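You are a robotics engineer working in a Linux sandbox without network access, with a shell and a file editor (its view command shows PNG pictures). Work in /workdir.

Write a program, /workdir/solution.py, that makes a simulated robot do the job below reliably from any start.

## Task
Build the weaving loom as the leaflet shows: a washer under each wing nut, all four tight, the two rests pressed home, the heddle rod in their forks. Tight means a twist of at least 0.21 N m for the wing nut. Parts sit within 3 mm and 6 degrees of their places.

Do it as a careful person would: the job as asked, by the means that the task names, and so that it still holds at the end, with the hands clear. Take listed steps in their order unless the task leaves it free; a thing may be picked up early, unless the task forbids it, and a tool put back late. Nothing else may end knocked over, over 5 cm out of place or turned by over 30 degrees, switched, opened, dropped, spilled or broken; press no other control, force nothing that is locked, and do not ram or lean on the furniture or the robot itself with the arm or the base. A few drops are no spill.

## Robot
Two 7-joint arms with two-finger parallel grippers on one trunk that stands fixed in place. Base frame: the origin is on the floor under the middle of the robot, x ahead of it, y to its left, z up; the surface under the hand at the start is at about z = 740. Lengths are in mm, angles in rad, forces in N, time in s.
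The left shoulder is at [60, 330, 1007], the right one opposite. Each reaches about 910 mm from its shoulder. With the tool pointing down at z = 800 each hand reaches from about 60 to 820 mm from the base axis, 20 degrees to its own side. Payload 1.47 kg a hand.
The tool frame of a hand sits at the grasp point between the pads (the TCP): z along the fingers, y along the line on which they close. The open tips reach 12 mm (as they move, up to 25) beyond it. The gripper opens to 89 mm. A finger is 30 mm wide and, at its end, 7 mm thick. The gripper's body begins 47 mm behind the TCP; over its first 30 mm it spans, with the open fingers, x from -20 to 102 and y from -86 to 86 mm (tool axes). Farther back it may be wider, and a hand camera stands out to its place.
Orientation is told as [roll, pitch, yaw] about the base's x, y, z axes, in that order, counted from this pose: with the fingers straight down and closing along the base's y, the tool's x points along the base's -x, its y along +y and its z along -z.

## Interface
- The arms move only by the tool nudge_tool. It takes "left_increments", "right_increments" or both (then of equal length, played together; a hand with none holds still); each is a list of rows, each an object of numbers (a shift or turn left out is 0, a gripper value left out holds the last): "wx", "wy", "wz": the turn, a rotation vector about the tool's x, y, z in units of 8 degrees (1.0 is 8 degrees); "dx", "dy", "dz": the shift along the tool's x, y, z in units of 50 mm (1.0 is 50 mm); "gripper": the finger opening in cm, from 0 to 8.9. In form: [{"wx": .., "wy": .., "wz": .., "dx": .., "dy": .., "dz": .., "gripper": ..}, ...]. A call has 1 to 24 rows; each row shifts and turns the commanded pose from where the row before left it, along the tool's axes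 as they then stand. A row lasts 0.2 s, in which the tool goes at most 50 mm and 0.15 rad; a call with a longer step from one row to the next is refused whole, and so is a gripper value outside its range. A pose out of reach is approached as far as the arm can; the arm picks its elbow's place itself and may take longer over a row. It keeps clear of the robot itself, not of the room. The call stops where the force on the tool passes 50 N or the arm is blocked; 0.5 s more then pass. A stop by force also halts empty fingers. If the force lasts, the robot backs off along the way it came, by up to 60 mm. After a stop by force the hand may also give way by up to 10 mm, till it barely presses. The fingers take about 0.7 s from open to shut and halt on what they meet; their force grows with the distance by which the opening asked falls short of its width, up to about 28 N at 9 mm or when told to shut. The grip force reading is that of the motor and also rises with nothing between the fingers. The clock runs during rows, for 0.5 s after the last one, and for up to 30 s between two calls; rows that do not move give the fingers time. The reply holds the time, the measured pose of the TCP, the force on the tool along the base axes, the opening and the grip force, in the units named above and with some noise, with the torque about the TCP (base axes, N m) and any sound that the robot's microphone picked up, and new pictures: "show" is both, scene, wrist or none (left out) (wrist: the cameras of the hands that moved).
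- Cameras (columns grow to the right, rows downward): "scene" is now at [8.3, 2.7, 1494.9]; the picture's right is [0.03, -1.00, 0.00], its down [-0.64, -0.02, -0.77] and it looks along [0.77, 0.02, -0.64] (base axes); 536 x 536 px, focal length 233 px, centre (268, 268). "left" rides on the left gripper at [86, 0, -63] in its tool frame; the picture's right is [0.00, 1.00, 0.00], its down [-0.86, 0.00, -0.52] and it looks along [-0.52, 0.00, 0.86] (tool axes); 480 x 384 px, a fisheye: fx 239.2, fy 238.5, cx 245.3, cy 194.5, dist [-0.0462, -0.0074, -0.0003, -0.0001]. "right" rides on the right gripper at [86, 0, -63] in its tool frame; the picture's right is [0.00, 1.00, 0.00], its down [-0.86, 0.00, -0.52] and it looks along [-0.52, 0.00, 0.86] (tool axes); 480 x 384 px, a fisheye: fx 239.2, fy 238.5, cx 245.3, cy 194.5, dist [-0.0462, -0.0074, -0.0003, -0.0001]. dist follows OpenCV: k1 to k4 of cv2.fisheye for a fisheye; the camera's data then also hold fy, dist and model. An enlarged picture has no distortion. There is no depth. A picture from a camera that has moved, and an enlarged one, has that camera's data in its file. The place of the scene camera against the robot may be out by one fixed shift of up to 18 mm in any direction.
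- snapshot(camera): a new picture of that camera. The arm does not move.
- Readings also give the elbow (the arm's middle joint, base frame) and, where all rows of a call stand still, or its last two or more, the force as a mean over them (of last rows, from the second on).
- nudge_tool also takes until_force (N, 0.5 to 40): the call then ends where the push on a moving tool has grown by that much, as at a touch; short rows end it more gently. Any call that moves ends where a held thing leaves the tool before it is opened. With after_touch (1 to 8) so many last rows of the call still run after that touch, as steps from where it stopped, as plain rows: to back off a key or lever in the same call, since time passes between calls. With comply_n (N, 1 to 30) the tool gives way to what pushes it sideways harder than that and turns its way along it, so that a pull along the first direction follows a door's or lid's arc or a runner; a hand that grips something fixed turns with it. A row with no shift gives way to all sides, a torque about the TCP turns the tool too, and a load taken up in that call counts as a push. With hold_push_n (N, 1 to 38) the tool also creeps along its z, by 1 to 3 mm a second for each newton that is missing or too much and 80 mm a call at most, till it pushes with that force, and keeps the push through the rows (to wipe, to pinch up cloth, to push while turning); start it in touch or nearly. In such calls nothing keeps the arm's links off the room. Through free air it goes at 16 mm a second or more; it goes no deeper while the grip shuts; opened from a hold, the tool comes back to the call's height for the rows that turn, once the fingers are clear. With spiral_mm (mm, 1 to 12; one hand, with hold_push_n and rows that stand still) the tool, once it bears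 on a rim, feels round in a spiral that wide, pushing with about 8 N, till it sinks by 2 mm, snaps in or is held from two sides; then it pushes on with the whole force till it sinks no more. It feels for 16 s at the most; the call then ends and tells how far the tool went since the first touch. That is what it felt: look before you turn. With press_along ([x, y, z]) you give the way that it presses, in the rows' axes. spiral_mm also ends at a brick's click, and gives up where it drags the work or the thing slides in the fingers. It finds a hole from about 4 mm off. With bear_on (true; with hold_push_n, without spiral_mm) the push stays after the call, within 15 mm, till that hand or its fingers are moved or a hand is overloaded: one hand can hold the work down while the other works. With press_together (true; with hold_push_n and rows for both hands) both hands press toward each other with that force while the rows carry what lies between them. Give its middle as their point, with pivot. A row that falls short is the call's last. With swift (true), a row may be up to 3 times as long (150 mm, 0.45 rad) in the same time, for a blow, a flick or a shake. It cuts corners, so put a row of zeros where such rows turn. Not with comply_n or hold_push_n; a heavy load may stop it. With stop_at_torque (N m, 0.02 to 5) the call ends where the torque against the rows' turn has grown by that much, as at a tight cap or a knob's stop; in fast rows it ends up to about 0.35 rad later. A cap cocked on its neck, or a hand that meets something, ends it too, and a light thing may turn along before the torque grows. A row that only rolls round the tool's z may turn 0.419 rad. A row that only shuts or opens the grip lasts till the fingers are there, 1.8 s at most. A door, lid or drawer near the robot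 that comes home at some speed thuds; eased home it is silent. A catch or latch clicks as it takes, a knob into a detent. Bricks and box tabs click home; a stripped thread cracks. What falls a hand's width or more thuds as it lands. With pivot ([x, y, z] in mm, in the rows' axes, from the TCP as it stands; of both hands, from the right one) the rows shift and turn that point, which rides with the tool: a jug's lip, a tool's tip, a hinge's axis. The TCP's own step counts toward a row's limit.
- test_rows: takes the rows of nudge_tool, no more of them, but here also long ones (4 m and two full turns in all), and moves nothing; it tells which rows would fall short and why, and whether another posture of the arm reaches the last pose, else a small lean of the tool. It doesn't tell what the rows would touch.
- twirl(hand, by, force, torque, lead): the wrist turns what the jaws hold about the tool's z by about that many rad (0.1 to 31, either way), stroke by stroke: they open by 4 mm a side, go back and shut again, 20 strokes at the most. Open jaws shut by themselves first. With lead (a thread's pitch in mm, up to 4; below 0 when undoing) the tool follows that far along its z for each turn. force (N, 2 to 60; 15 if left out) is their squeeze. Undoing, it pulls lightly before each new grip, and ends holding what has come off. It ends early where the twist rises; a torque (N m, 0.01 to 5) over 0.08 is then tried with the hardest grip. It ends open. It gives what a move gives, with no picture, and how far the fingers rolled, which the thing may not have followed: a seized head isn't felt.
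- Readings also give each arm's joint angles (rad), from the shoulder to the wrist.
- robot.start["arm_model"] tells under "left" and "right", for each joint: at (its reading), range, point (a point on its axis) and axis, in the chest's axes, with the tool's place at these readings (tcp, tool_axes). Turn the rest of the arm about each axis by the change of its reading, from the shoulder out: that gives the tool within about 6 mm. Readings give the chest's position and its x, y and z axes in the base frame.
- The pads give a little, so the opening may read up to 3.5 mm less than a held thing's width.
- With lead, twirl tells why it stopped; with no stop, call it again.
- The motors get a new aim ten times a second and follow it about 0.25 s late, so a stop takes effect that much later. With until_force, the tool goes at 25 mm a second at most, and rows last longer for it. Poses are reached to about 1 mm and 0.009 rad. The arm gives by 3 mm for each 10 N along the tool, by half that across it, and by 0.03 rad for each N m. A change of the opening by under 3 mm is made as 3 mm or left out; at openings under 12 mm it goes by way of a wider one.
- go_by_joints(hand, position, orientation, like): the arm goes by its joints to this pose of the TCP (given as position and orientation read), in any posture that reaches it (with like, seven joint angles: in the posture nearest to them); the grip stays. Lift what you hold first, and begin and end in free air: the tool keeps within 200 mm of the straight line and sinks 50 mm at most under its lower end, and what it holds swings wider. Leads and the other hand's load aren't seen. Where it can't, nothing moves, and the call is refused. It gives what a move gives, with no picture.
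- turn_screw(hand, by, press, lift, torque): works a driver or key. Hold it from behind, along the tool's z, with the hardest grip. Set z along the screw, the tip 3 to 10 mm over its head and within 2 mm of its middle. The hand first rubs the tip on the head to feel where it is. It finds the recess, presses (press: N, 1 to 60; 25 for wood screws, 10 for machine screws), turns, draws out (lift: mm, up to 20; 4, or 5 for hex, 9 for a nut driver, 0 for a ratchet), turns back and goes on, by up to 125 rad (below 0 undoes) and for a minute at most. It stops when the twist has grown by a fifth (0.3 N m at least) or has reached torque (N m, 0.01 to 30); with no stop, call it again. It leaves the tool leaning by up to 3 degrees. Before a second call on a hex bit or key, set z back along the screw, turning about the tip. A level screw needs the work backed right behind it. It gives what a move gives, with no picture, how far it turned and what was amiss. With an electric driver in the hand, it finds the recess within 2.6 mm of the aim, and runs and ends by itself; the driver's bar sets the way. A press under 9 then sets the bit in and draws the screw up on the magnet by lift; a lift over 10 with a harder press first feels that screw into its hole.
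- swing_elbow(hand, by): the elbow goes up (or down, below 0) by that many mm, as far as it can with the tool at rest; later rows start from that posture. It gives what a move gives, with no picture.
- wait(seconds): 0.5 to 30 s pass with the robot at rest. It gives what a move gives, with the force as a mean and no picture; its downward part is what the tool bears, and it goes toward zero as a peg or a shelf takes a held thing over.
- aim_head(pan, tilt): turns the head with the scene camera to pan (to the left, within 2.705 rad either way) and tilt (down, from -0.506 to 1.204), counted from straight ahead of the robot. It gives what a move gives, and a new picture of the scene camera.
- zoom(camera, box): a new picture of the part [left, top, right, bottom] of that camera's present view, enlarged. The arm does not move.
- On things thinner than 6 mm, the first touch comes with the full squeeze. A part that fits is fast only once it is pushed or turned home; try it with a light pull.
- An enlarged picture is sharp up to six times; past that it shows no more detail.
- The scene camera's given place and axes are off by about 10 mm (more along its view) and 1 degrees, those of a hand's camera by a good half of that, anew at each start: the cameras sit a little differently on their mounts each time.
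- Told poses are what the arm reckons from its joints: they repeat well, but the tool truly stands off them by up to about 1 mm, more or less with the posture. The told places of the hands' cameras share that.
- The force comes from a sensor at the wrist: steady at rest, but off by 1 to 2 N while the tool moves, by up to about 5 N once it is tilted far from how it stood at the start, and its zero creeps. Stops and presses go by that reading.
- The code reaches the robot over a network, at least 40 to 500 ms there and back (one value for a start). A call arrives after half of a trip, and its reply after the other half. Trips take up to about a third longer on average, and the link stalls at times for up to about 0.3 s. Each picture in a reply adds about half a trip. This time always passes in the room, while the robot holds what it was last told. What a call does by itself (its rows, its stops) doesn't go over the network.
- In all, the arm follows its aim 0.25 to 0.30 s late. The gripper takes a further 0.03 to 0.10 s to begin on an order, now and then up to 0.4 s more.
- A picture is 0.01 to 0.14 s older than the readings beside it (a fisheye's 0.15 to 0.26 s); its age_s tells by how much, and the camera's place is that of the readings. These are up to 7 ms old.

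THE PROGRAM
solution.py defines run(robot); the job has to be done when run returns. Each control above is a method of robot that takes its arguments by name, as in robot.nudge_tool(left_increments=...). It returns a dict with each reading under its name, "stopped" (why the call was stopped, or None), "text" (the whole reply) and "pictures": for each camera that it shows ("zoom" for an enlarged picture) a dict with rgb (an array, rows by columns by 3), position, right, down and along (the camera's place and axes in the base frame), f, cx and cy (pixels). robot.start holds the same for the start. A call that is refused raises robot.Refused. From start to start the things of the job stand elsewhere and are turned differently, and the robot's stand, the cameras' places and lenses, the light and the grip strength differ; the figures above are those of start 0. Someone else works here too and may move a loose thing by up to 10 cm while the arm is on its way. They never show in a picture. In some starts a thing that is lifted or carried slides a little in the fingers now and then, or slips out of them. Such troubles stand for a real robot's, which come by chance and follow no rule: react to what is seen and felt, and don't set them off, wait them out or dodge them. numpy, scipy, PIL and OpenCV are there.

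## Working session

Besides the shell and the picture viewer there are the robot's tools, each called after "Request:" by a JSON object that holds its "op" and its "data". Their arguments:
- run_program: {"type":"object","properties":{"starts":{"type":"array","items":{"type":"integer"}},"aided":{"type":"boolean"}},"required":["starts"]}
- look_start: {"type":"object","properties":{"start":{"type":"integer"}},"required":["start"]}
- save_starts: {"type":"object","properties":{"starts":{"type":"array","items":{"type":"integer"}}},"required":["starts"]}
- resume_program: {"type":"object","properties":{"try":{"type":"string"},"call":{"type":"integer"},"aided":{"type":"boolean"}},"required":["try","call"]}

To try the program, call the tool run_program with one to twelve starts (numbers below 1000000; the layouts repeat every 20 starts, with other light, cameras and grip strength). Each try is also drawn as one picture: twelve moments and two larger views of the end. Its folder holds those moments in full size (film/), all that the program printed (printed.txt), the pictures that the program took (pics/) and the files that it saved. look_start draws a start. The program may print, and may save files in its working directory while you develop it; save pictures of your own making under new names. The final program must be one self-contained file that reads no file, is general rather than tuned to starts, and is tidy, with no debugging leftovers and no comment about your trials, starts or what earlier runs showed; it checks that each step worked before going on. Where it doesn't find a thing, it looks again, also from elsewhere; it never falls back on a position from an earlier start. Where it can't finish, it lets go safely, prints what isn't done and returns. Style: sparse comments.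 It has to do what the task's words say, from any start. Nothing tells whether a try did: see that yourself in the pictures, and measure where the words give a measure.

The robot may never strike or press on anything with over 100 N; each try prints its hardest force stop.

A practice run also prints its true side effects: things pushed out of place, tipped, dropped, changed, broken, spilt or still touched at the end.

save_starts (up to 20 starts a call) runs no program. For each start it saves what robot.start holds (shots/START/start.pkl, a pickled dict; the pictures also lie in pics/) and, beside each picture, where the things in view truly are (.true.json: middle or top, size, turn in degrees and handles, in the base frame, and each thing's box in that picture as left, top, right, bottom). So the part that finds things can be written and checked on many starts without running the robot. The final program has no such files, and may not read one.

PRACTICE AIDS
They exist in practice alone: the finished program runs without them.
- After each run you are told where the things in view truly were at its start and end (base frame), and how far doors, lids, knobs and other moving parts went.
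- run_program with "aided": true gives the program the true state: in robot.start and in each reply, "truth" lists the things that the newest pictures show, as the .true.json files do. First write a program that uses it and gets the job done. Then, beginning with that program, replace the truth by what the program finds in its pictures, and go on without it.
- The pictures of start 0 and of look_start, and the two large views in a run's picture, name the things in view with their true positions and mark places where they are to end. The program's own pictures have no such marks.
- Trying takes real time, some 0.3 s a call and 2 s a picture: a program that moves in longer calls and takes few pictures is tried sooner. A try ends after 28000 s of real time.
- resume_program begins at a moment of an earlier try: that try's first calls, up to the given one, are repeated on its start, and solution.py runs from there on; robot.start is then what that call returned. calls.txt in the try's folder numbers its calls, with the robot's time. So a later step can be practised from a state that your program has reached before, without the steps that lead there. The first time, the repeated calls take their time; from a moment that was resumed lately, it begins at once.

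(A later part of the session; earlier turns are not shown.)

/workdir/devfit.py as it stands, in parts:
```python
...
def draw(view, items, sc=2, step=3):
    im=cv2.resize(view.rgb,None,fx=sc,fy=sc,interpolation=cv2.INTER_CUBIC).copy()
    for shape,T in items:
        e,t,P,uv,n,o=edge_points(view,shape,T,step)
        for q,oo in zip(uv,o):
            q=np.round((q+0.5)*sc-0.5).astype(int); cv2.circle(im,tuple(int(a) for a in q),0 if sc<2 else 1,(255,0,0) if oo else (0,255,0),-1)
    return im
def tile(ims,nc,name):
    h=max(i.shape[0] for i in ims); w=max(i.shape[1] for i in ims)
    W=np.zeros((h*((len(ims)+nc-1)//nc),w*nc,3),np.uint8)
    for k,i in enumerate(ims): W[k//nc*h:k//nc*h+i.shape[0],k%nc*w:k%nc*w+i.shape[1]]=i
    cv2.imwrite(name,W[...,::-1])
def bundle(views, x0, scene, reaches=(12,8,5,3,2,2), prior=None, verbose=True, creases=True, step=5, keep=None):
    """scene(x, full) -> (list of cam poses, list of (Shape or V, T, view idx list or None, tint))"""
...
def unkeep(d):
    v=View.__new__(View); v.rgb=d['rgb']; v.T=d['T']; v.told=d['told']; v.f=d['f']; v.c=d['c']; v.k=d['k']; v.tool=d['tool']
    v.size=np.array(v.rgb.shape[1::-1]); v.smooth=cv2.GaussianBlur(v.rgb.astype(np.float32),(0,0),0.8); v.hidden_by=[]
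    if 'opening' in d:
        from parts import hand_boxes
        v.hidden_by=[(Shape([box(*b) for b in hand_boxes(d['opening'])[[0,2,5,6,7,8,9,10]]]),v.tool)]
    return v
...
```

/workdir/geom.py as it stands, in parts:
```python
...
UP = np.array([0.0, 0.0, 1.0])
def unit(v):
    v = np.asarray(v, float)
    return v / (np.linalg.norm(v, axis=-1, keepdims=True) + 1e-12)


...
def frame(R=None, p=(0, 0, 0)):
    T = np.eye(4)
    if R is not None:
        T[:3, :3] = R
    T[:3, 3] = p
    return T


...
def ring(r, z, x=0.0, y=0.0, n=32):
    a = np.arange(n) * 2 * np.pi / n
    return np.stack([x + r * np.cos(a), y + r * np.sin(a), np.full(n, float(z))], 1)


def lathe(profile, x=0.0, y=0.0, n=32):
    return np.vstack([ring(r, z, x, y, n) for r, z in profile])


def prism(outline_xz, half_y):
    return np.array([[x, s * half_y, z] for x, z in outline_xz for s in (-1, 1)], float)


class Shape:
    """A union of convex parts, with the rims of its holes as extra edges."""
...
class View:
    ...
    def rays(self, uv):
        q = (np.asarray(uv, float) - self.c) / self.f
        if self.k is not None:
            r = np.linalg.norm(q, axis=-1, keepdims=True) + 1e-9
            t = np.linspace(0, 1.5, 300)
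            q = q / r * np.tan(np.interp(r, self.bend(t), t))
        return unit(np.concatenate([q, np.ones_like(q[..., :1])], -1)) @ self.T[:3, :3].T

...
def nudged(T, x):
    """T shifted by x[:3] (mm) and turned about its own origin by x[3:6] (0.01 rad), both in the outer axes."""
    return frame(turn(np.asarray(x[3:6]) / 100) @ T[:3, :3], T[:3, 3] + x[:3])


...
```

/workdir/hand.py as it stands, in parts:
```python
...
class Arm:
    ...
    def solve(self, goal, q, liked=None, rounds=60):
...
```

View /workdir/tmp/a.png

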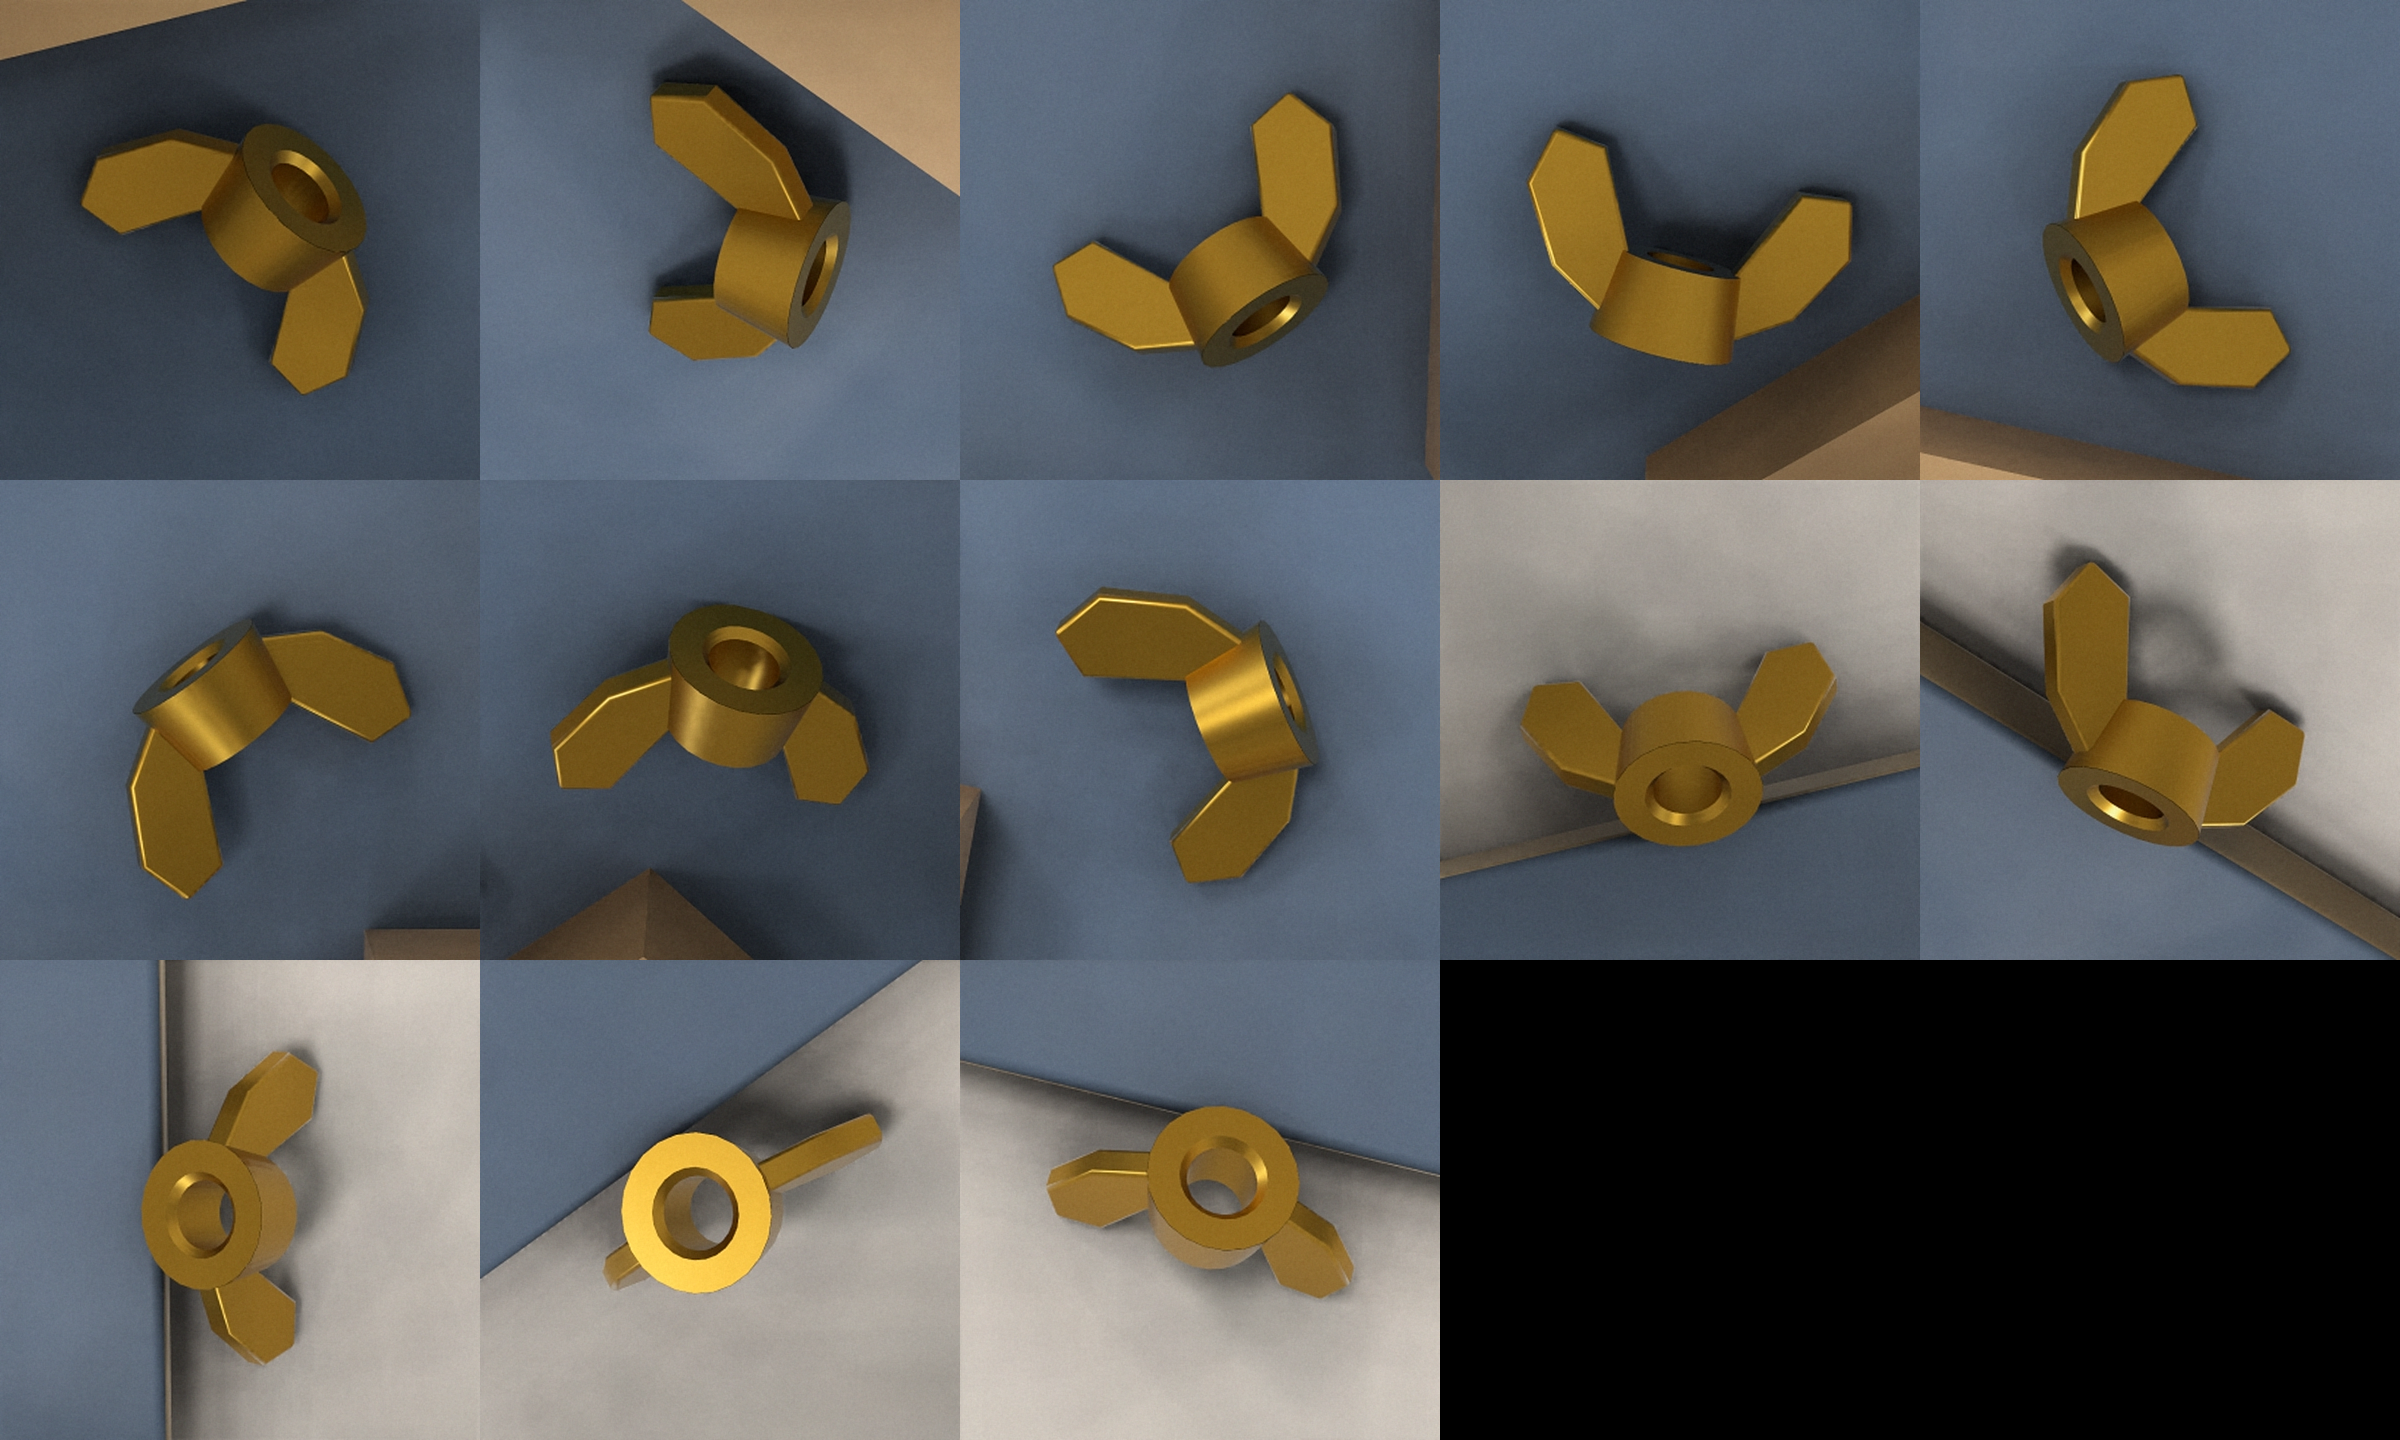

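View /workdir/tmp/b.png

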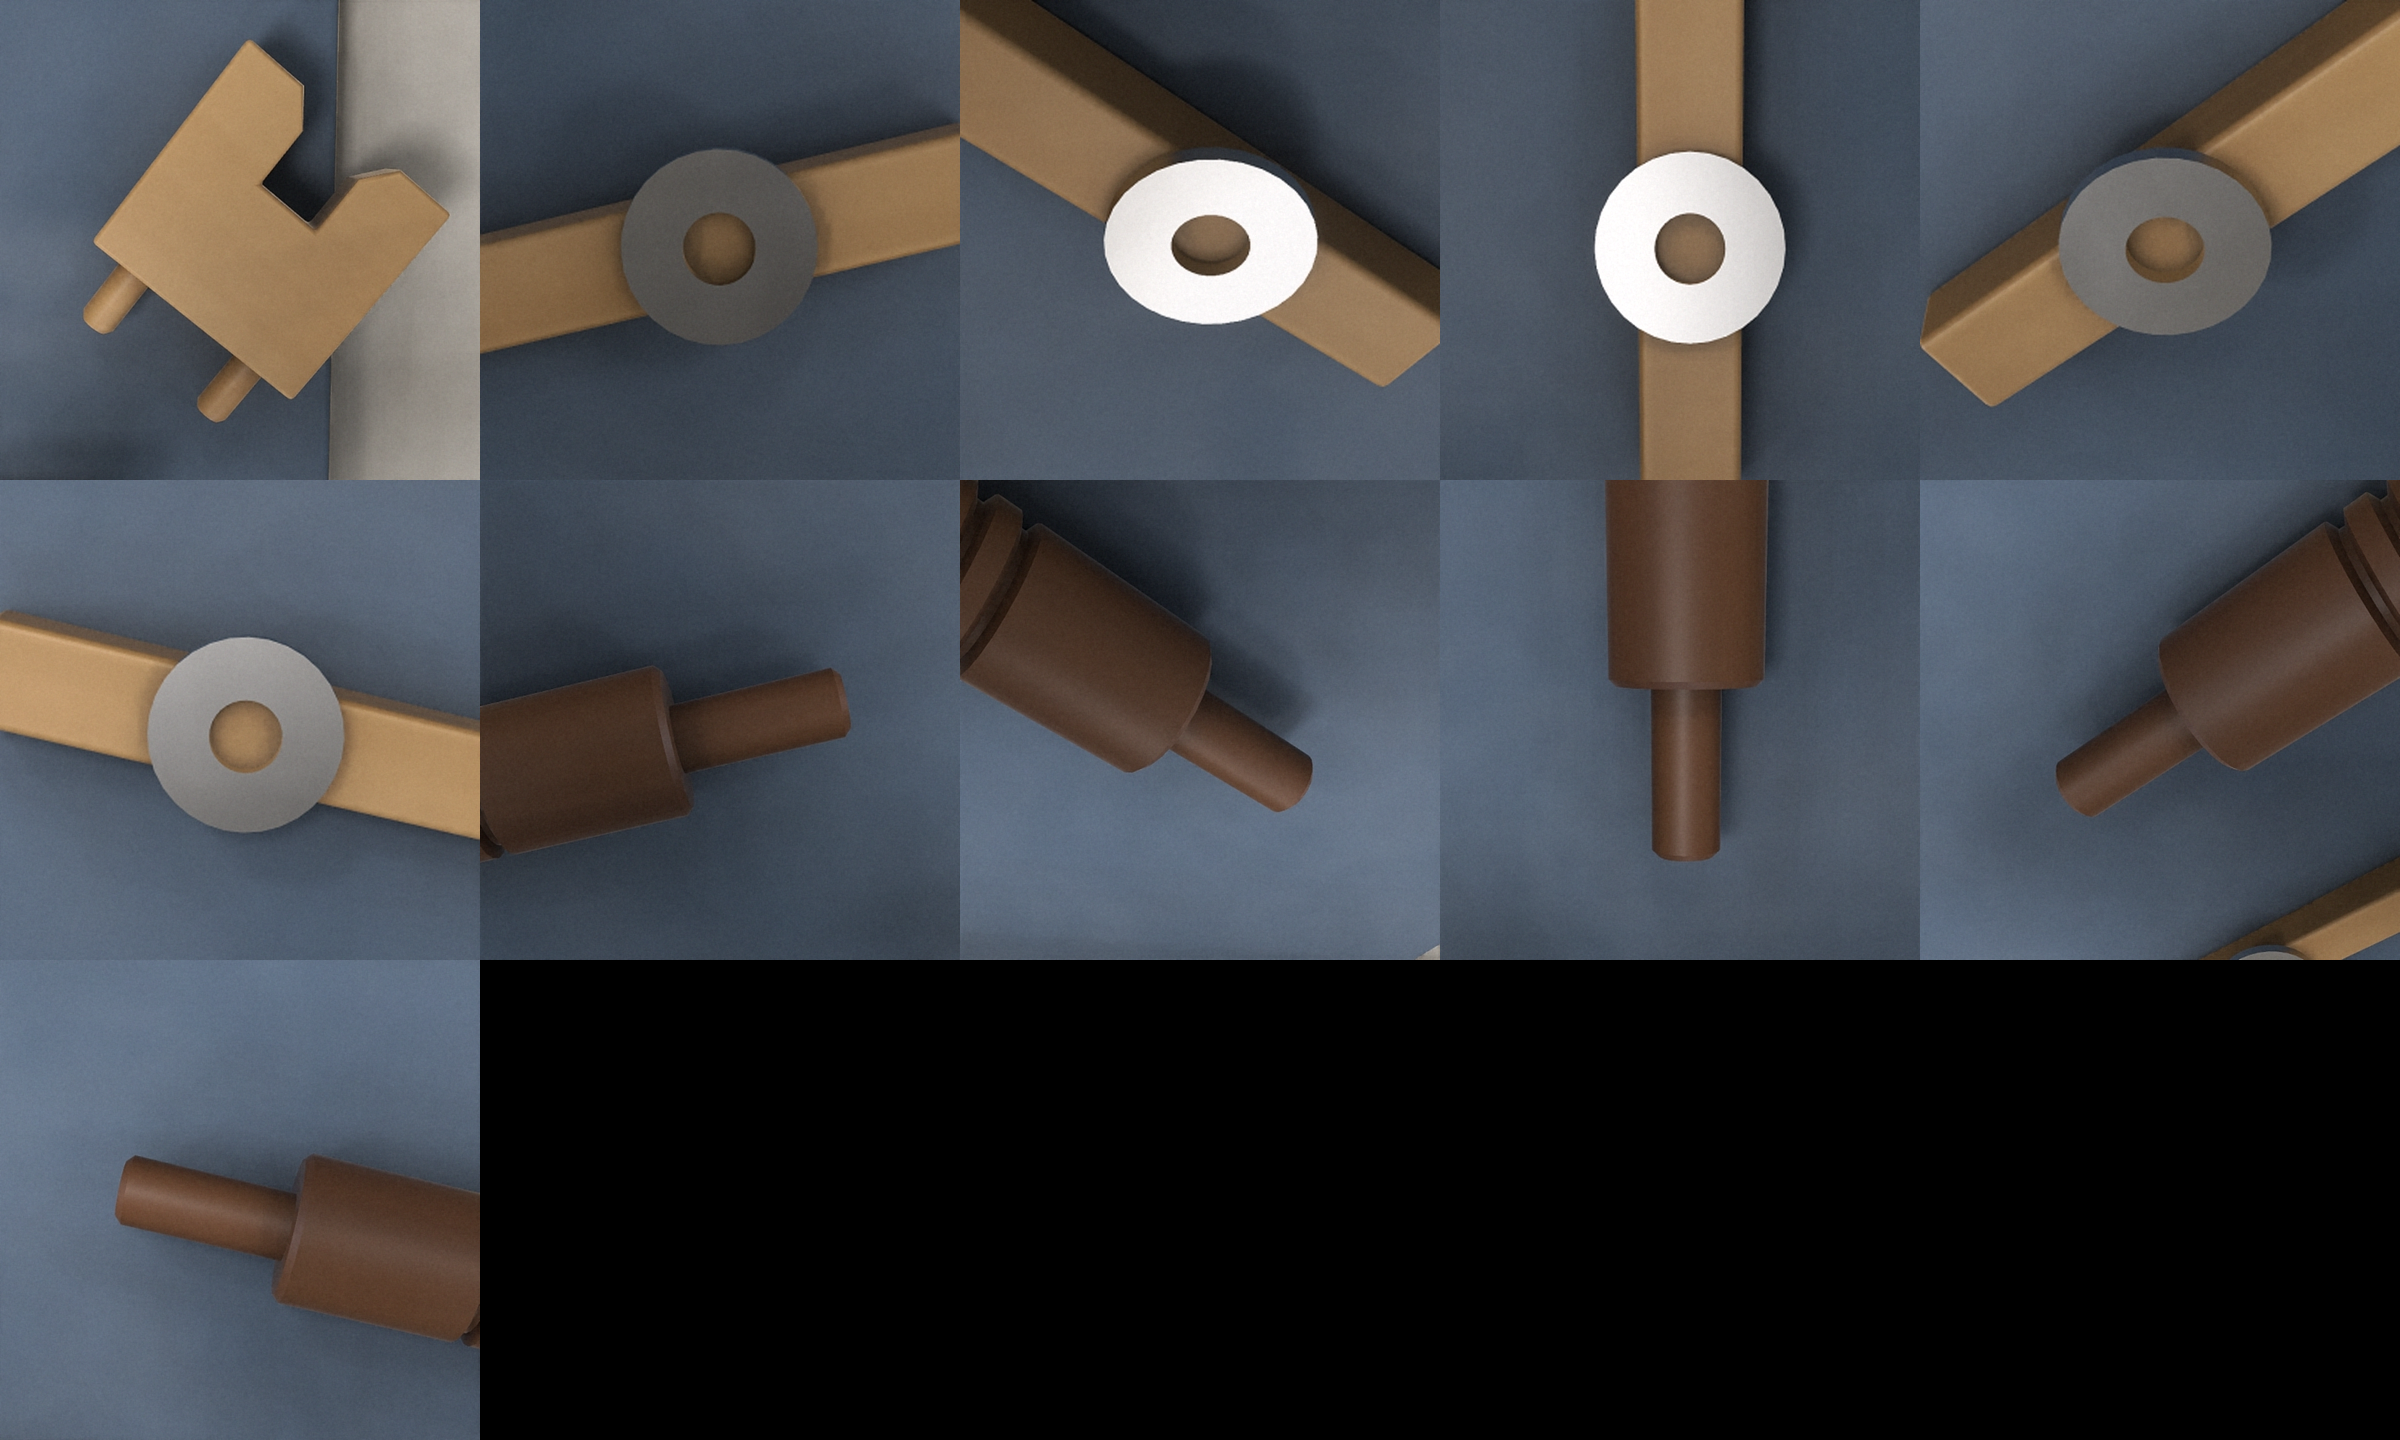

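View /workdir/tmp/c.png

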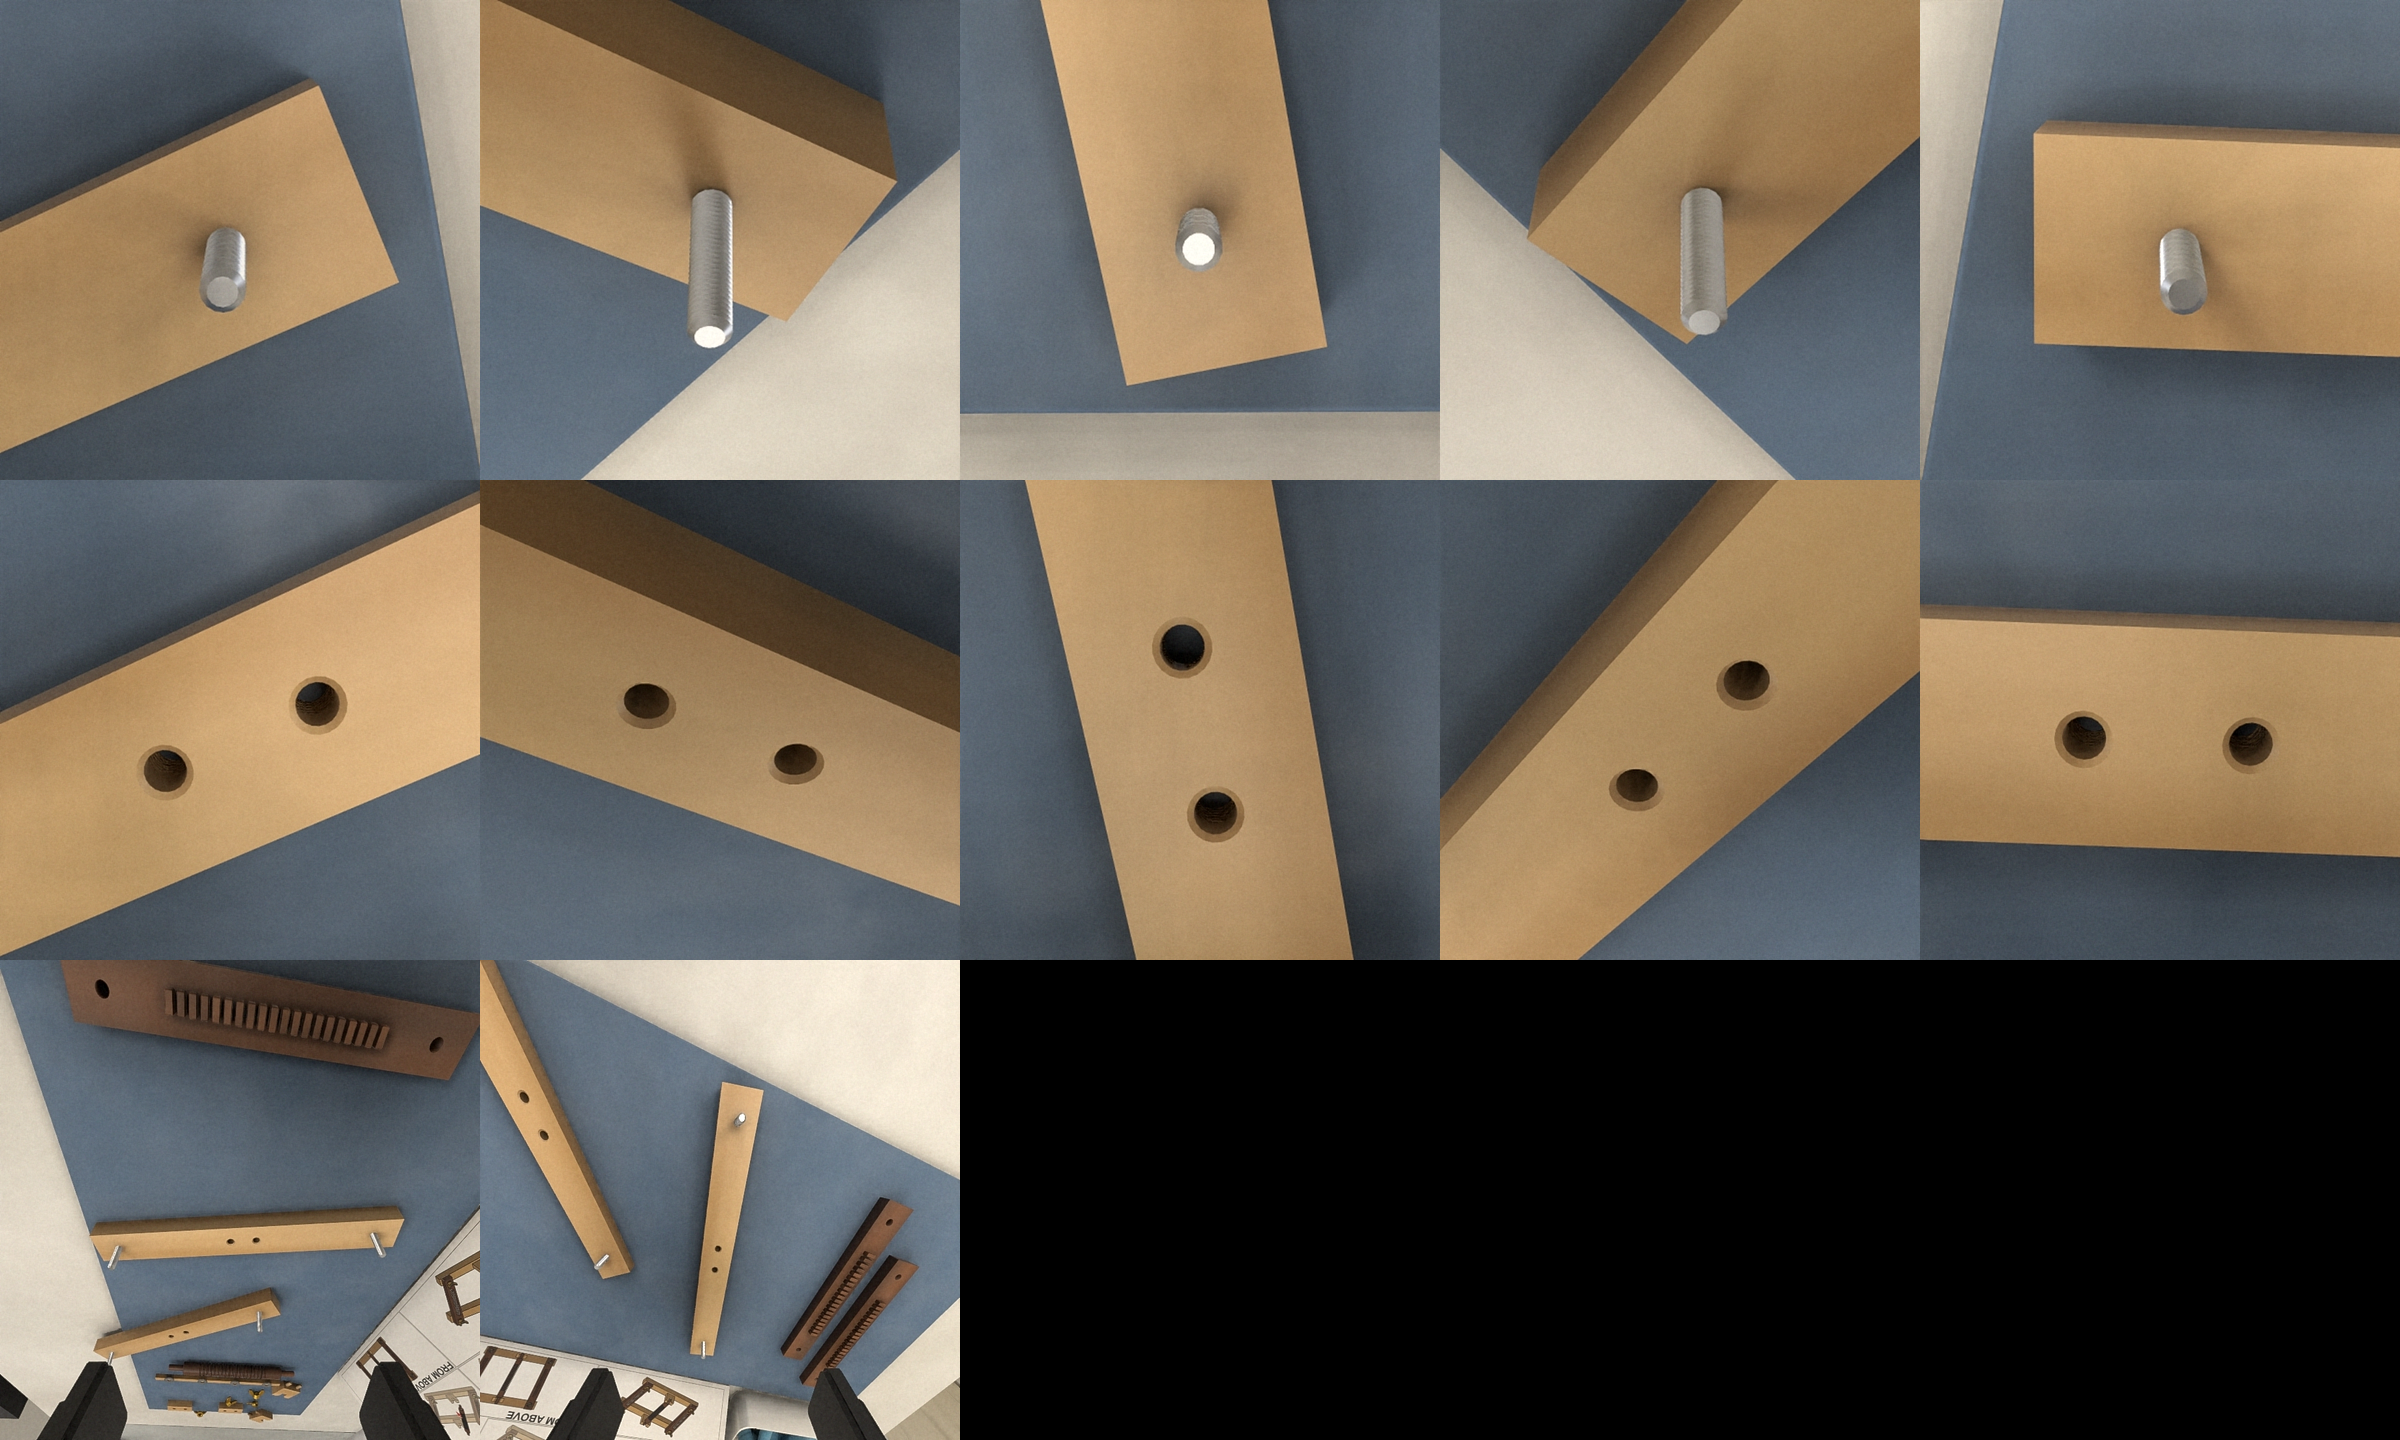

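View /workdir/tmp/d.png

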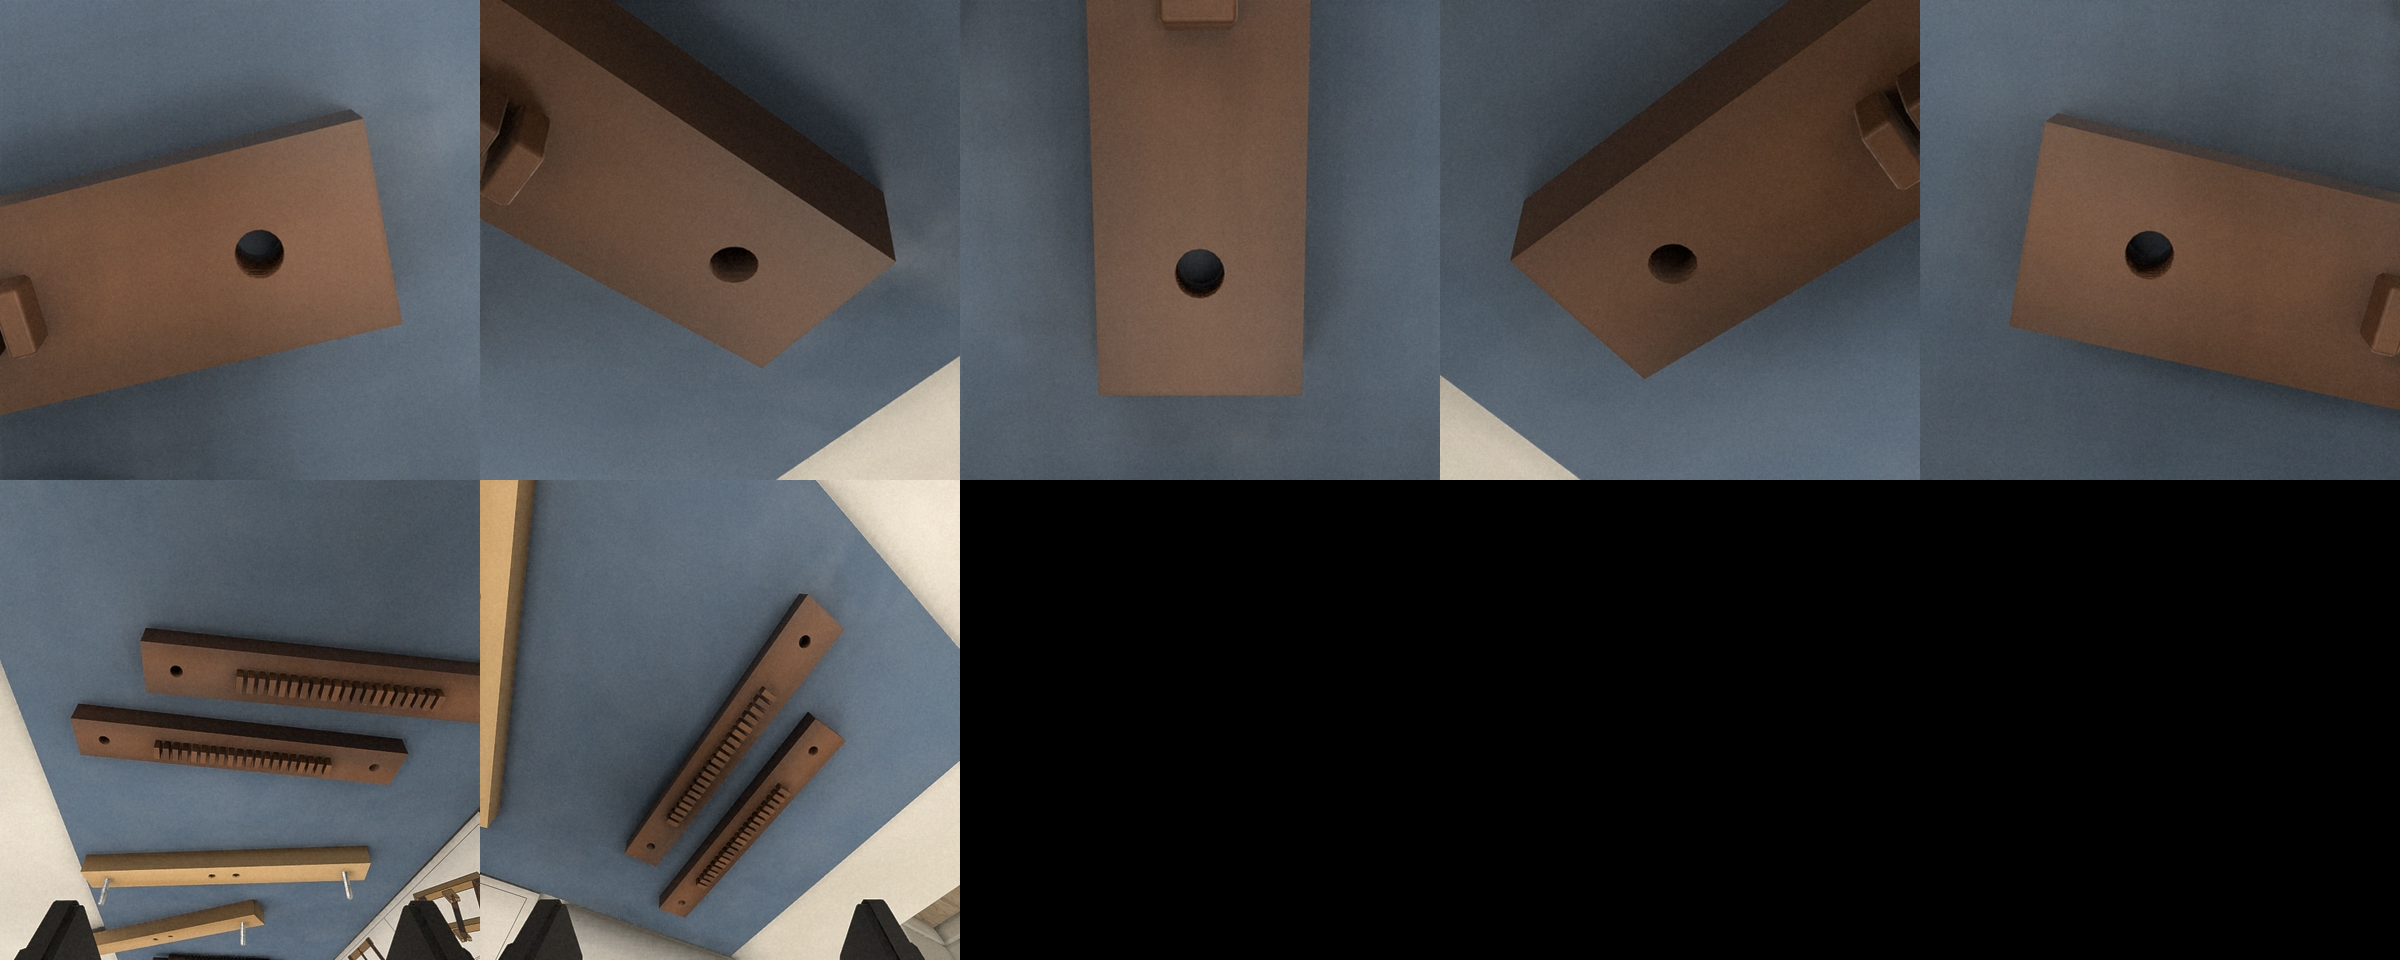

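```bash
cd /workdir && python3 -c "
import json
t=json.load(open('shots/0/pics/000_scene.true.json'))
t=t if isinstance(t,list) else t.get('things',t)
for a in t:
    print({k:v for k,v in a.items() if k not in ('box',)})
" | cut -c1-330; ls shots/0 shots/0/pics
```

```text
{'name': 'loom rail', 'centre': [660.0, 229.0, 773.0], 'size': [280.0, 32.0, 48.0], 'yaw': 11.0, 'tilt': 0, 'foot_top_z': [749.0, 797.0]}
{'name': 'warp beam', 'centre': [659.0, 385.0, 761.0], 'size': [220.0, 30.0, 24.0], 'yaw': 0.0, 'tilt': 0, 'foot_top_z': [749.0, 773.0]}
{'name': 'warp beam', 'centre': [706.0, 442.0, 761.0], 'size': [220.0, 30.0, 24.0], 'yaw': -179.0, 'tilt': 0, 'foot_top_z': [749.0, 773.0]}
{'name': 'steel washer', 'centre': [569.0, -125.0, 758.0], 'size': [18.0, 18.0, 2.0], 'yaw': -90.0, 'tilt': 0, 'foot_top_z': [757.0, 759.0]}
{'name': 'steel washer', 'centre': [629.0, -125.0, 758.0], 'size': [18.0, 18.0, 2.0], 'yaw': -90.0, 'tilt': 0, 'foot_top_z': [757.0, 759.0]}
{'name': 'steel washer', 'centre': [689.0, -125.0, 758.0], 'size': [18.0, 18.0, 2.0], 'yaw': -90.0, 'tilt': 0, 'foot_top_z': [757.0, 759.0]}
{'name': 'heddle rod', 'centre': [679.0, -67.0, 760.0], 'size': [22.0, 214.0, 22.0], 'yaw': -90.0, 'tilt': 11, 'foot_top_z': [747.0, 773.0]}
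{'name': 'heddle rest', 'centre': [765.0, -305.0, 757.0], 'size': [40.0, 16.0, 50.0], 'yaw': 50.0, 'tilt': 90, 'foot_top_z': [749.0, 765.0]}
{'name': 'heddle rest', 'centre': [793.0, -139.0, 757.0], 'size': [40.0, 16.0, 50.0], 'yaw': -25.0, 'tilt': 90, 'foot_top_z': [749.0, 765.0]}
{'name': 'wing nut', 'centre': [741.0, -239.0, 755.0], 'size': [32.0, 14.0, 18.0], 'yaw': -52.0, 'tilt': 98, 'foot_top_z': [743.0, 766.0]}
{'name': 'wing nut', 'centre': [627.0, -329.0, 748.0], 'size': [32.0, 14.0, 18.0], 'yaw': -5.0, 'tilt': 146, 'foot_top_z': [737.0, 759.0]}
{'name': 'wing nut', 'centre': [691.0, -229.0, 754.0], 'size': [32.0, 14.0, 18.0], 'yaw': 126.0, 'tilt': 116, 'foot_top_z': [744.0, 764.0]}
{'name': 'wing nut', 'centre': [738.0, -177.0, 754.0], 'size': [32.0, 14.0, 18.0], 'yaw': -174.0, 'tilt': 116, 'foot_top_z': [744.0, 764.0]}
{'name': 'loom rail', 'centre': [594.0, 55.0, 773.0], 'size': [280.0, 32.0, 48.0], 'yaw': 33.0, 'tilt': 0, 'foot_top_z': [749.0, 797.0]}
{'name': 'work board', 'centre': [689.0, 120.0, 751.0], 'size': [880.0, 360.0, 23.0], 'yaw': -90.0, 'tilt': 0, 'foot_top_z': [740.0, 763.0]}
shots/0:
pics
start.pkl

shots/0/pics:
000_left.json
000_left.png
000_left.true.json
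000_right.json
000_right.png
000_right.true.json
000_scene.json
000_scene.png
000_scene.true.json
```

```bash
cd /workdir && cat > fit_nut.py <<'E'
from devfit import *
L=pickle.load(open('runs/009_start0/log.pkl','rb'))
V=[unkeep(d) for d in L]
def tri(obs):
    A=np.zeros((3,3)); b=np.zeros(3)
    for i,(u,v) in obs:
        d=V[i].rays([u%480,v%480]); o=V[i].T[:3,3]; M=np.eye(3)-np.outer(d,d); A+=M; b+=M@o
    return np.linalg.solve(A,b)
# wing 1 (left in view 2; left in view 3; top in view 4; lower in view 0)
w1=[tri(o) for o in ([(2,(1193,343)),(3,(1598,306)),(4,(2078,217))],[(2,(1136,348)),(3,(1554,264)),(4,(2083,152))],[(2,(1068,315)),(3,(1530,183)),(4,(2125,84))],[(2,(1054,266)),(3,(1558,130)),(4,(2182,76))],[(2,(1094,242)),(3,(1604,148)),(4,(2196,126))],[(2,(1170,287)),(3,(1628,250)),(4,(2138,202))])]
w2=[tri(o) for o in ([(2,(1309,258)),(3,(1735,340)),(4,(2133,351))],[(2,(1336,204)),(3,(1798,318)),(4,(2180,383))],[(2,(1330,125)),(3,(1850,260)),(4,(2255,387))],[(2,(1290,94)),(3,(1851,203)),(4,(2289,350))],[(2,(1254,127)),(3,(1803,197)),(4,(2270,310))],[(2,(1263,216)),(3,(1737,277)),(4,(2188,309))])]
w1=np.array(w1);w2=np.array(w2)
x=unit((w1-w2).mean(0)); m=(w1+w2)/2; z=unit(m[3]-m[0]); z=unit(z-x*(z@x)); y=np.cross(z,x)
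o=m[3]-18*z
print(x,y,z,o)
print((w1-o)@np.array([x,y,z]).T); print((w2-o)@np.array([x,y,z]).T)
E
python3 fit_nut.py
```

```text
[-0.58  0.81 -0.01] [0.36 0.27 0.89] [ 0.73  0.52 -0.45] [ 684.35 -233.64  758.29]
[[ 6.98 -0.13  2.77]
 [12.03 -0.11  5.8 ]
 [15.95 -0.09 12.66]
 [14.45  0.25 18.01]
 [ 9.78  0.26 17.45]
 [ 5.69  0.49  8.71]]
[[ -6.84   0.13   2.58]
 [-12.14  -0.5    5.91]
 [-15.84   0.19  12.7 ]
 [-14.45  -0.25  17.99]
 [ -9.74  -0.05  17.46]
 [ -5.42   1.15   8.76]]
```

```bash
cd /workdir && cat >> fit_nut.py <<'E'
T0=frame(np.array([x,y,z]).T,o)
def nutV(q,full):
    rb,rt,h,ty,rh,rc=q[:6]; w=q[6:].reshape(-1,2)
    poly=[(5,w[0][1]-1.1)]+[tuple(a) for a in w[1:]]+[(5.0,w[-1][1]-1.2)]
    poly=[tuple(a) for a in w]
    parts=[lathe([(rb,0),(rt,h)],n=28),prism(poly,ty),prism([(-a,b) for a,b in poly],ty)]
    rims=[(ring(rc,0,n=24),-UP),(ring(rh,h,n=24),UP)]
    return Shape(parts,rims) if full else np.vstack(parts+[r for r,_ in rims])
q0=np.r_[7,6,8.5,1.4,3.1,3.9, 5.0,1.3, 12.2,5.7, 16,12.7, 14.5,18, 9.7,17.5, 5.0,7.5]
views=V[0:5]; C0=[v.T.copy() for v in views]
def scene(x,full):
    cams=[frame(c[:3,:3],c[:3,3]+x[24+3*i:27+3*i]) for i,c in enumerate(C0)]
    return cams,[(nutV(x[6:24],full),nudged(T0,x[:6]),None,None)]
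x0=np.r_[np.zeros(6),q0,np.zeros(15)]
xx,items=bundle(views,x0,scene,prior=np.r_[[3]*3,[10]*3,[3]*18,[0.5]*15],reaches=(10,8,5,3,2,2),creases=True)
print(xx[:6],'\n',xx[6:12],'\n',xx[12:24].reshape(-1,2),'\n',xx[24:].reshape(-1,3)); print(bundle.sd[6:24])
tile([draw(v,[(items[0][0],items[0][1])],1)[60:420,40:440] for v in views],5,'tmp/a.png')
E
python3 fit_nut.py | tail -25
```

```text
 [-12.14  -0.5    5.91]
 [-15.84   0.19  12.7 ]
 [-14.45  -0.25  17.99]
 [ -9.74  -0.05  17.46]
 [ -5.42   1.15   8.76]]
10 1519 med 0.769 inl 0.58
8 1507 med 0.605 inl 0.68
5 1503 med 0.549 inl 0.71
3 1462 med 0.506 inl 0.75
2 1445 med 0.474 inl 0.78
2 1442 med 0.464 inl 0.78
[-0.    0.02 -0.31  2.07 -1.55 -0.34] 
 [7.3  5.79 8.19 0.02 3.1  4.22] 
 [[ 5.03  1.24]
 [12.12  5.59]
 [15.84 12.65]
 [14.54 17.82]
 [ 9.84 17.3 ]
 [ 4.81  7.6 ]] 
 [[ 0.01  0.44  0.19]
 [-0.07 -0.21 -0.08]
 [-0.24  0.19 -0.  ]
 [ 0.17  0.02 -0.07]
 [ 0.13 -0.43 -0.02]]
[0.01 0.01 0.01 0.   0.9  0.01 0.77 0.47 0.02 0.01 0.02 0.02 0.02 0.02 0.01 0.02 0.41 0.8 ]
```

View /workdir/tmp/a.png

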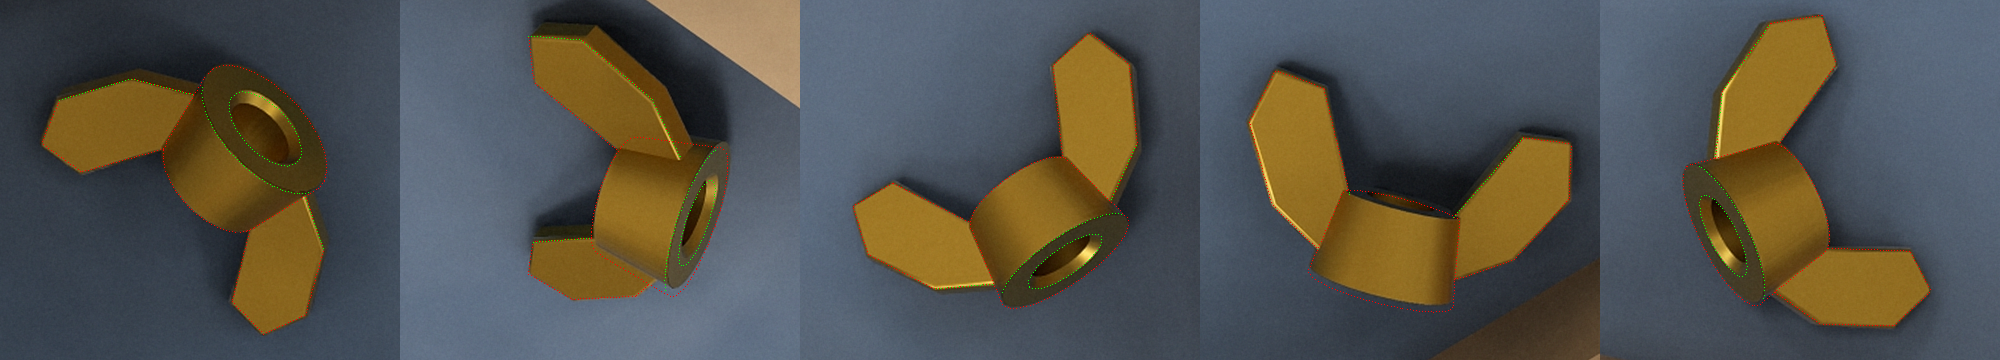

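```bash
cd /workdir && sed -i 's/^T0=frame(np.array(\[x,y,z\]).T,o)/T0=frame(np.array([x,y,z]).T,o-1.4*y)/' fit_nut.py && python3 fit_nut.py | tail -15
```

```text
2 1516 med 0.28 inl 0.88
[ 0.35  0.2  -0.15  0.89 -1.23 -0.32] 
 [7.26 6.09 8.1  1.25 3.1  4.2 ] 
 [[ 5.23  0.92]
 [12.12  5.16]
 [15.89 12.22]
 [14.51 17.42]
 [ 9.86 16.94]
 [ 4.98  7.51]] 
 [[-0.1   0.32 -0.41]
 [-0.15 -0.07 -0.35]
 [-0.29  0.05 -0.04]
 [ 0.45  0.23  0.62]
 [ 0.08 -0.54  0.18]]
[0.01 0.01 0.01 0.   0.9  0.01 0.77 0.47 0.02 0.01 0.02 0.02 0.02 0.02 0.01 0.02 0.41 0.8 ]
```

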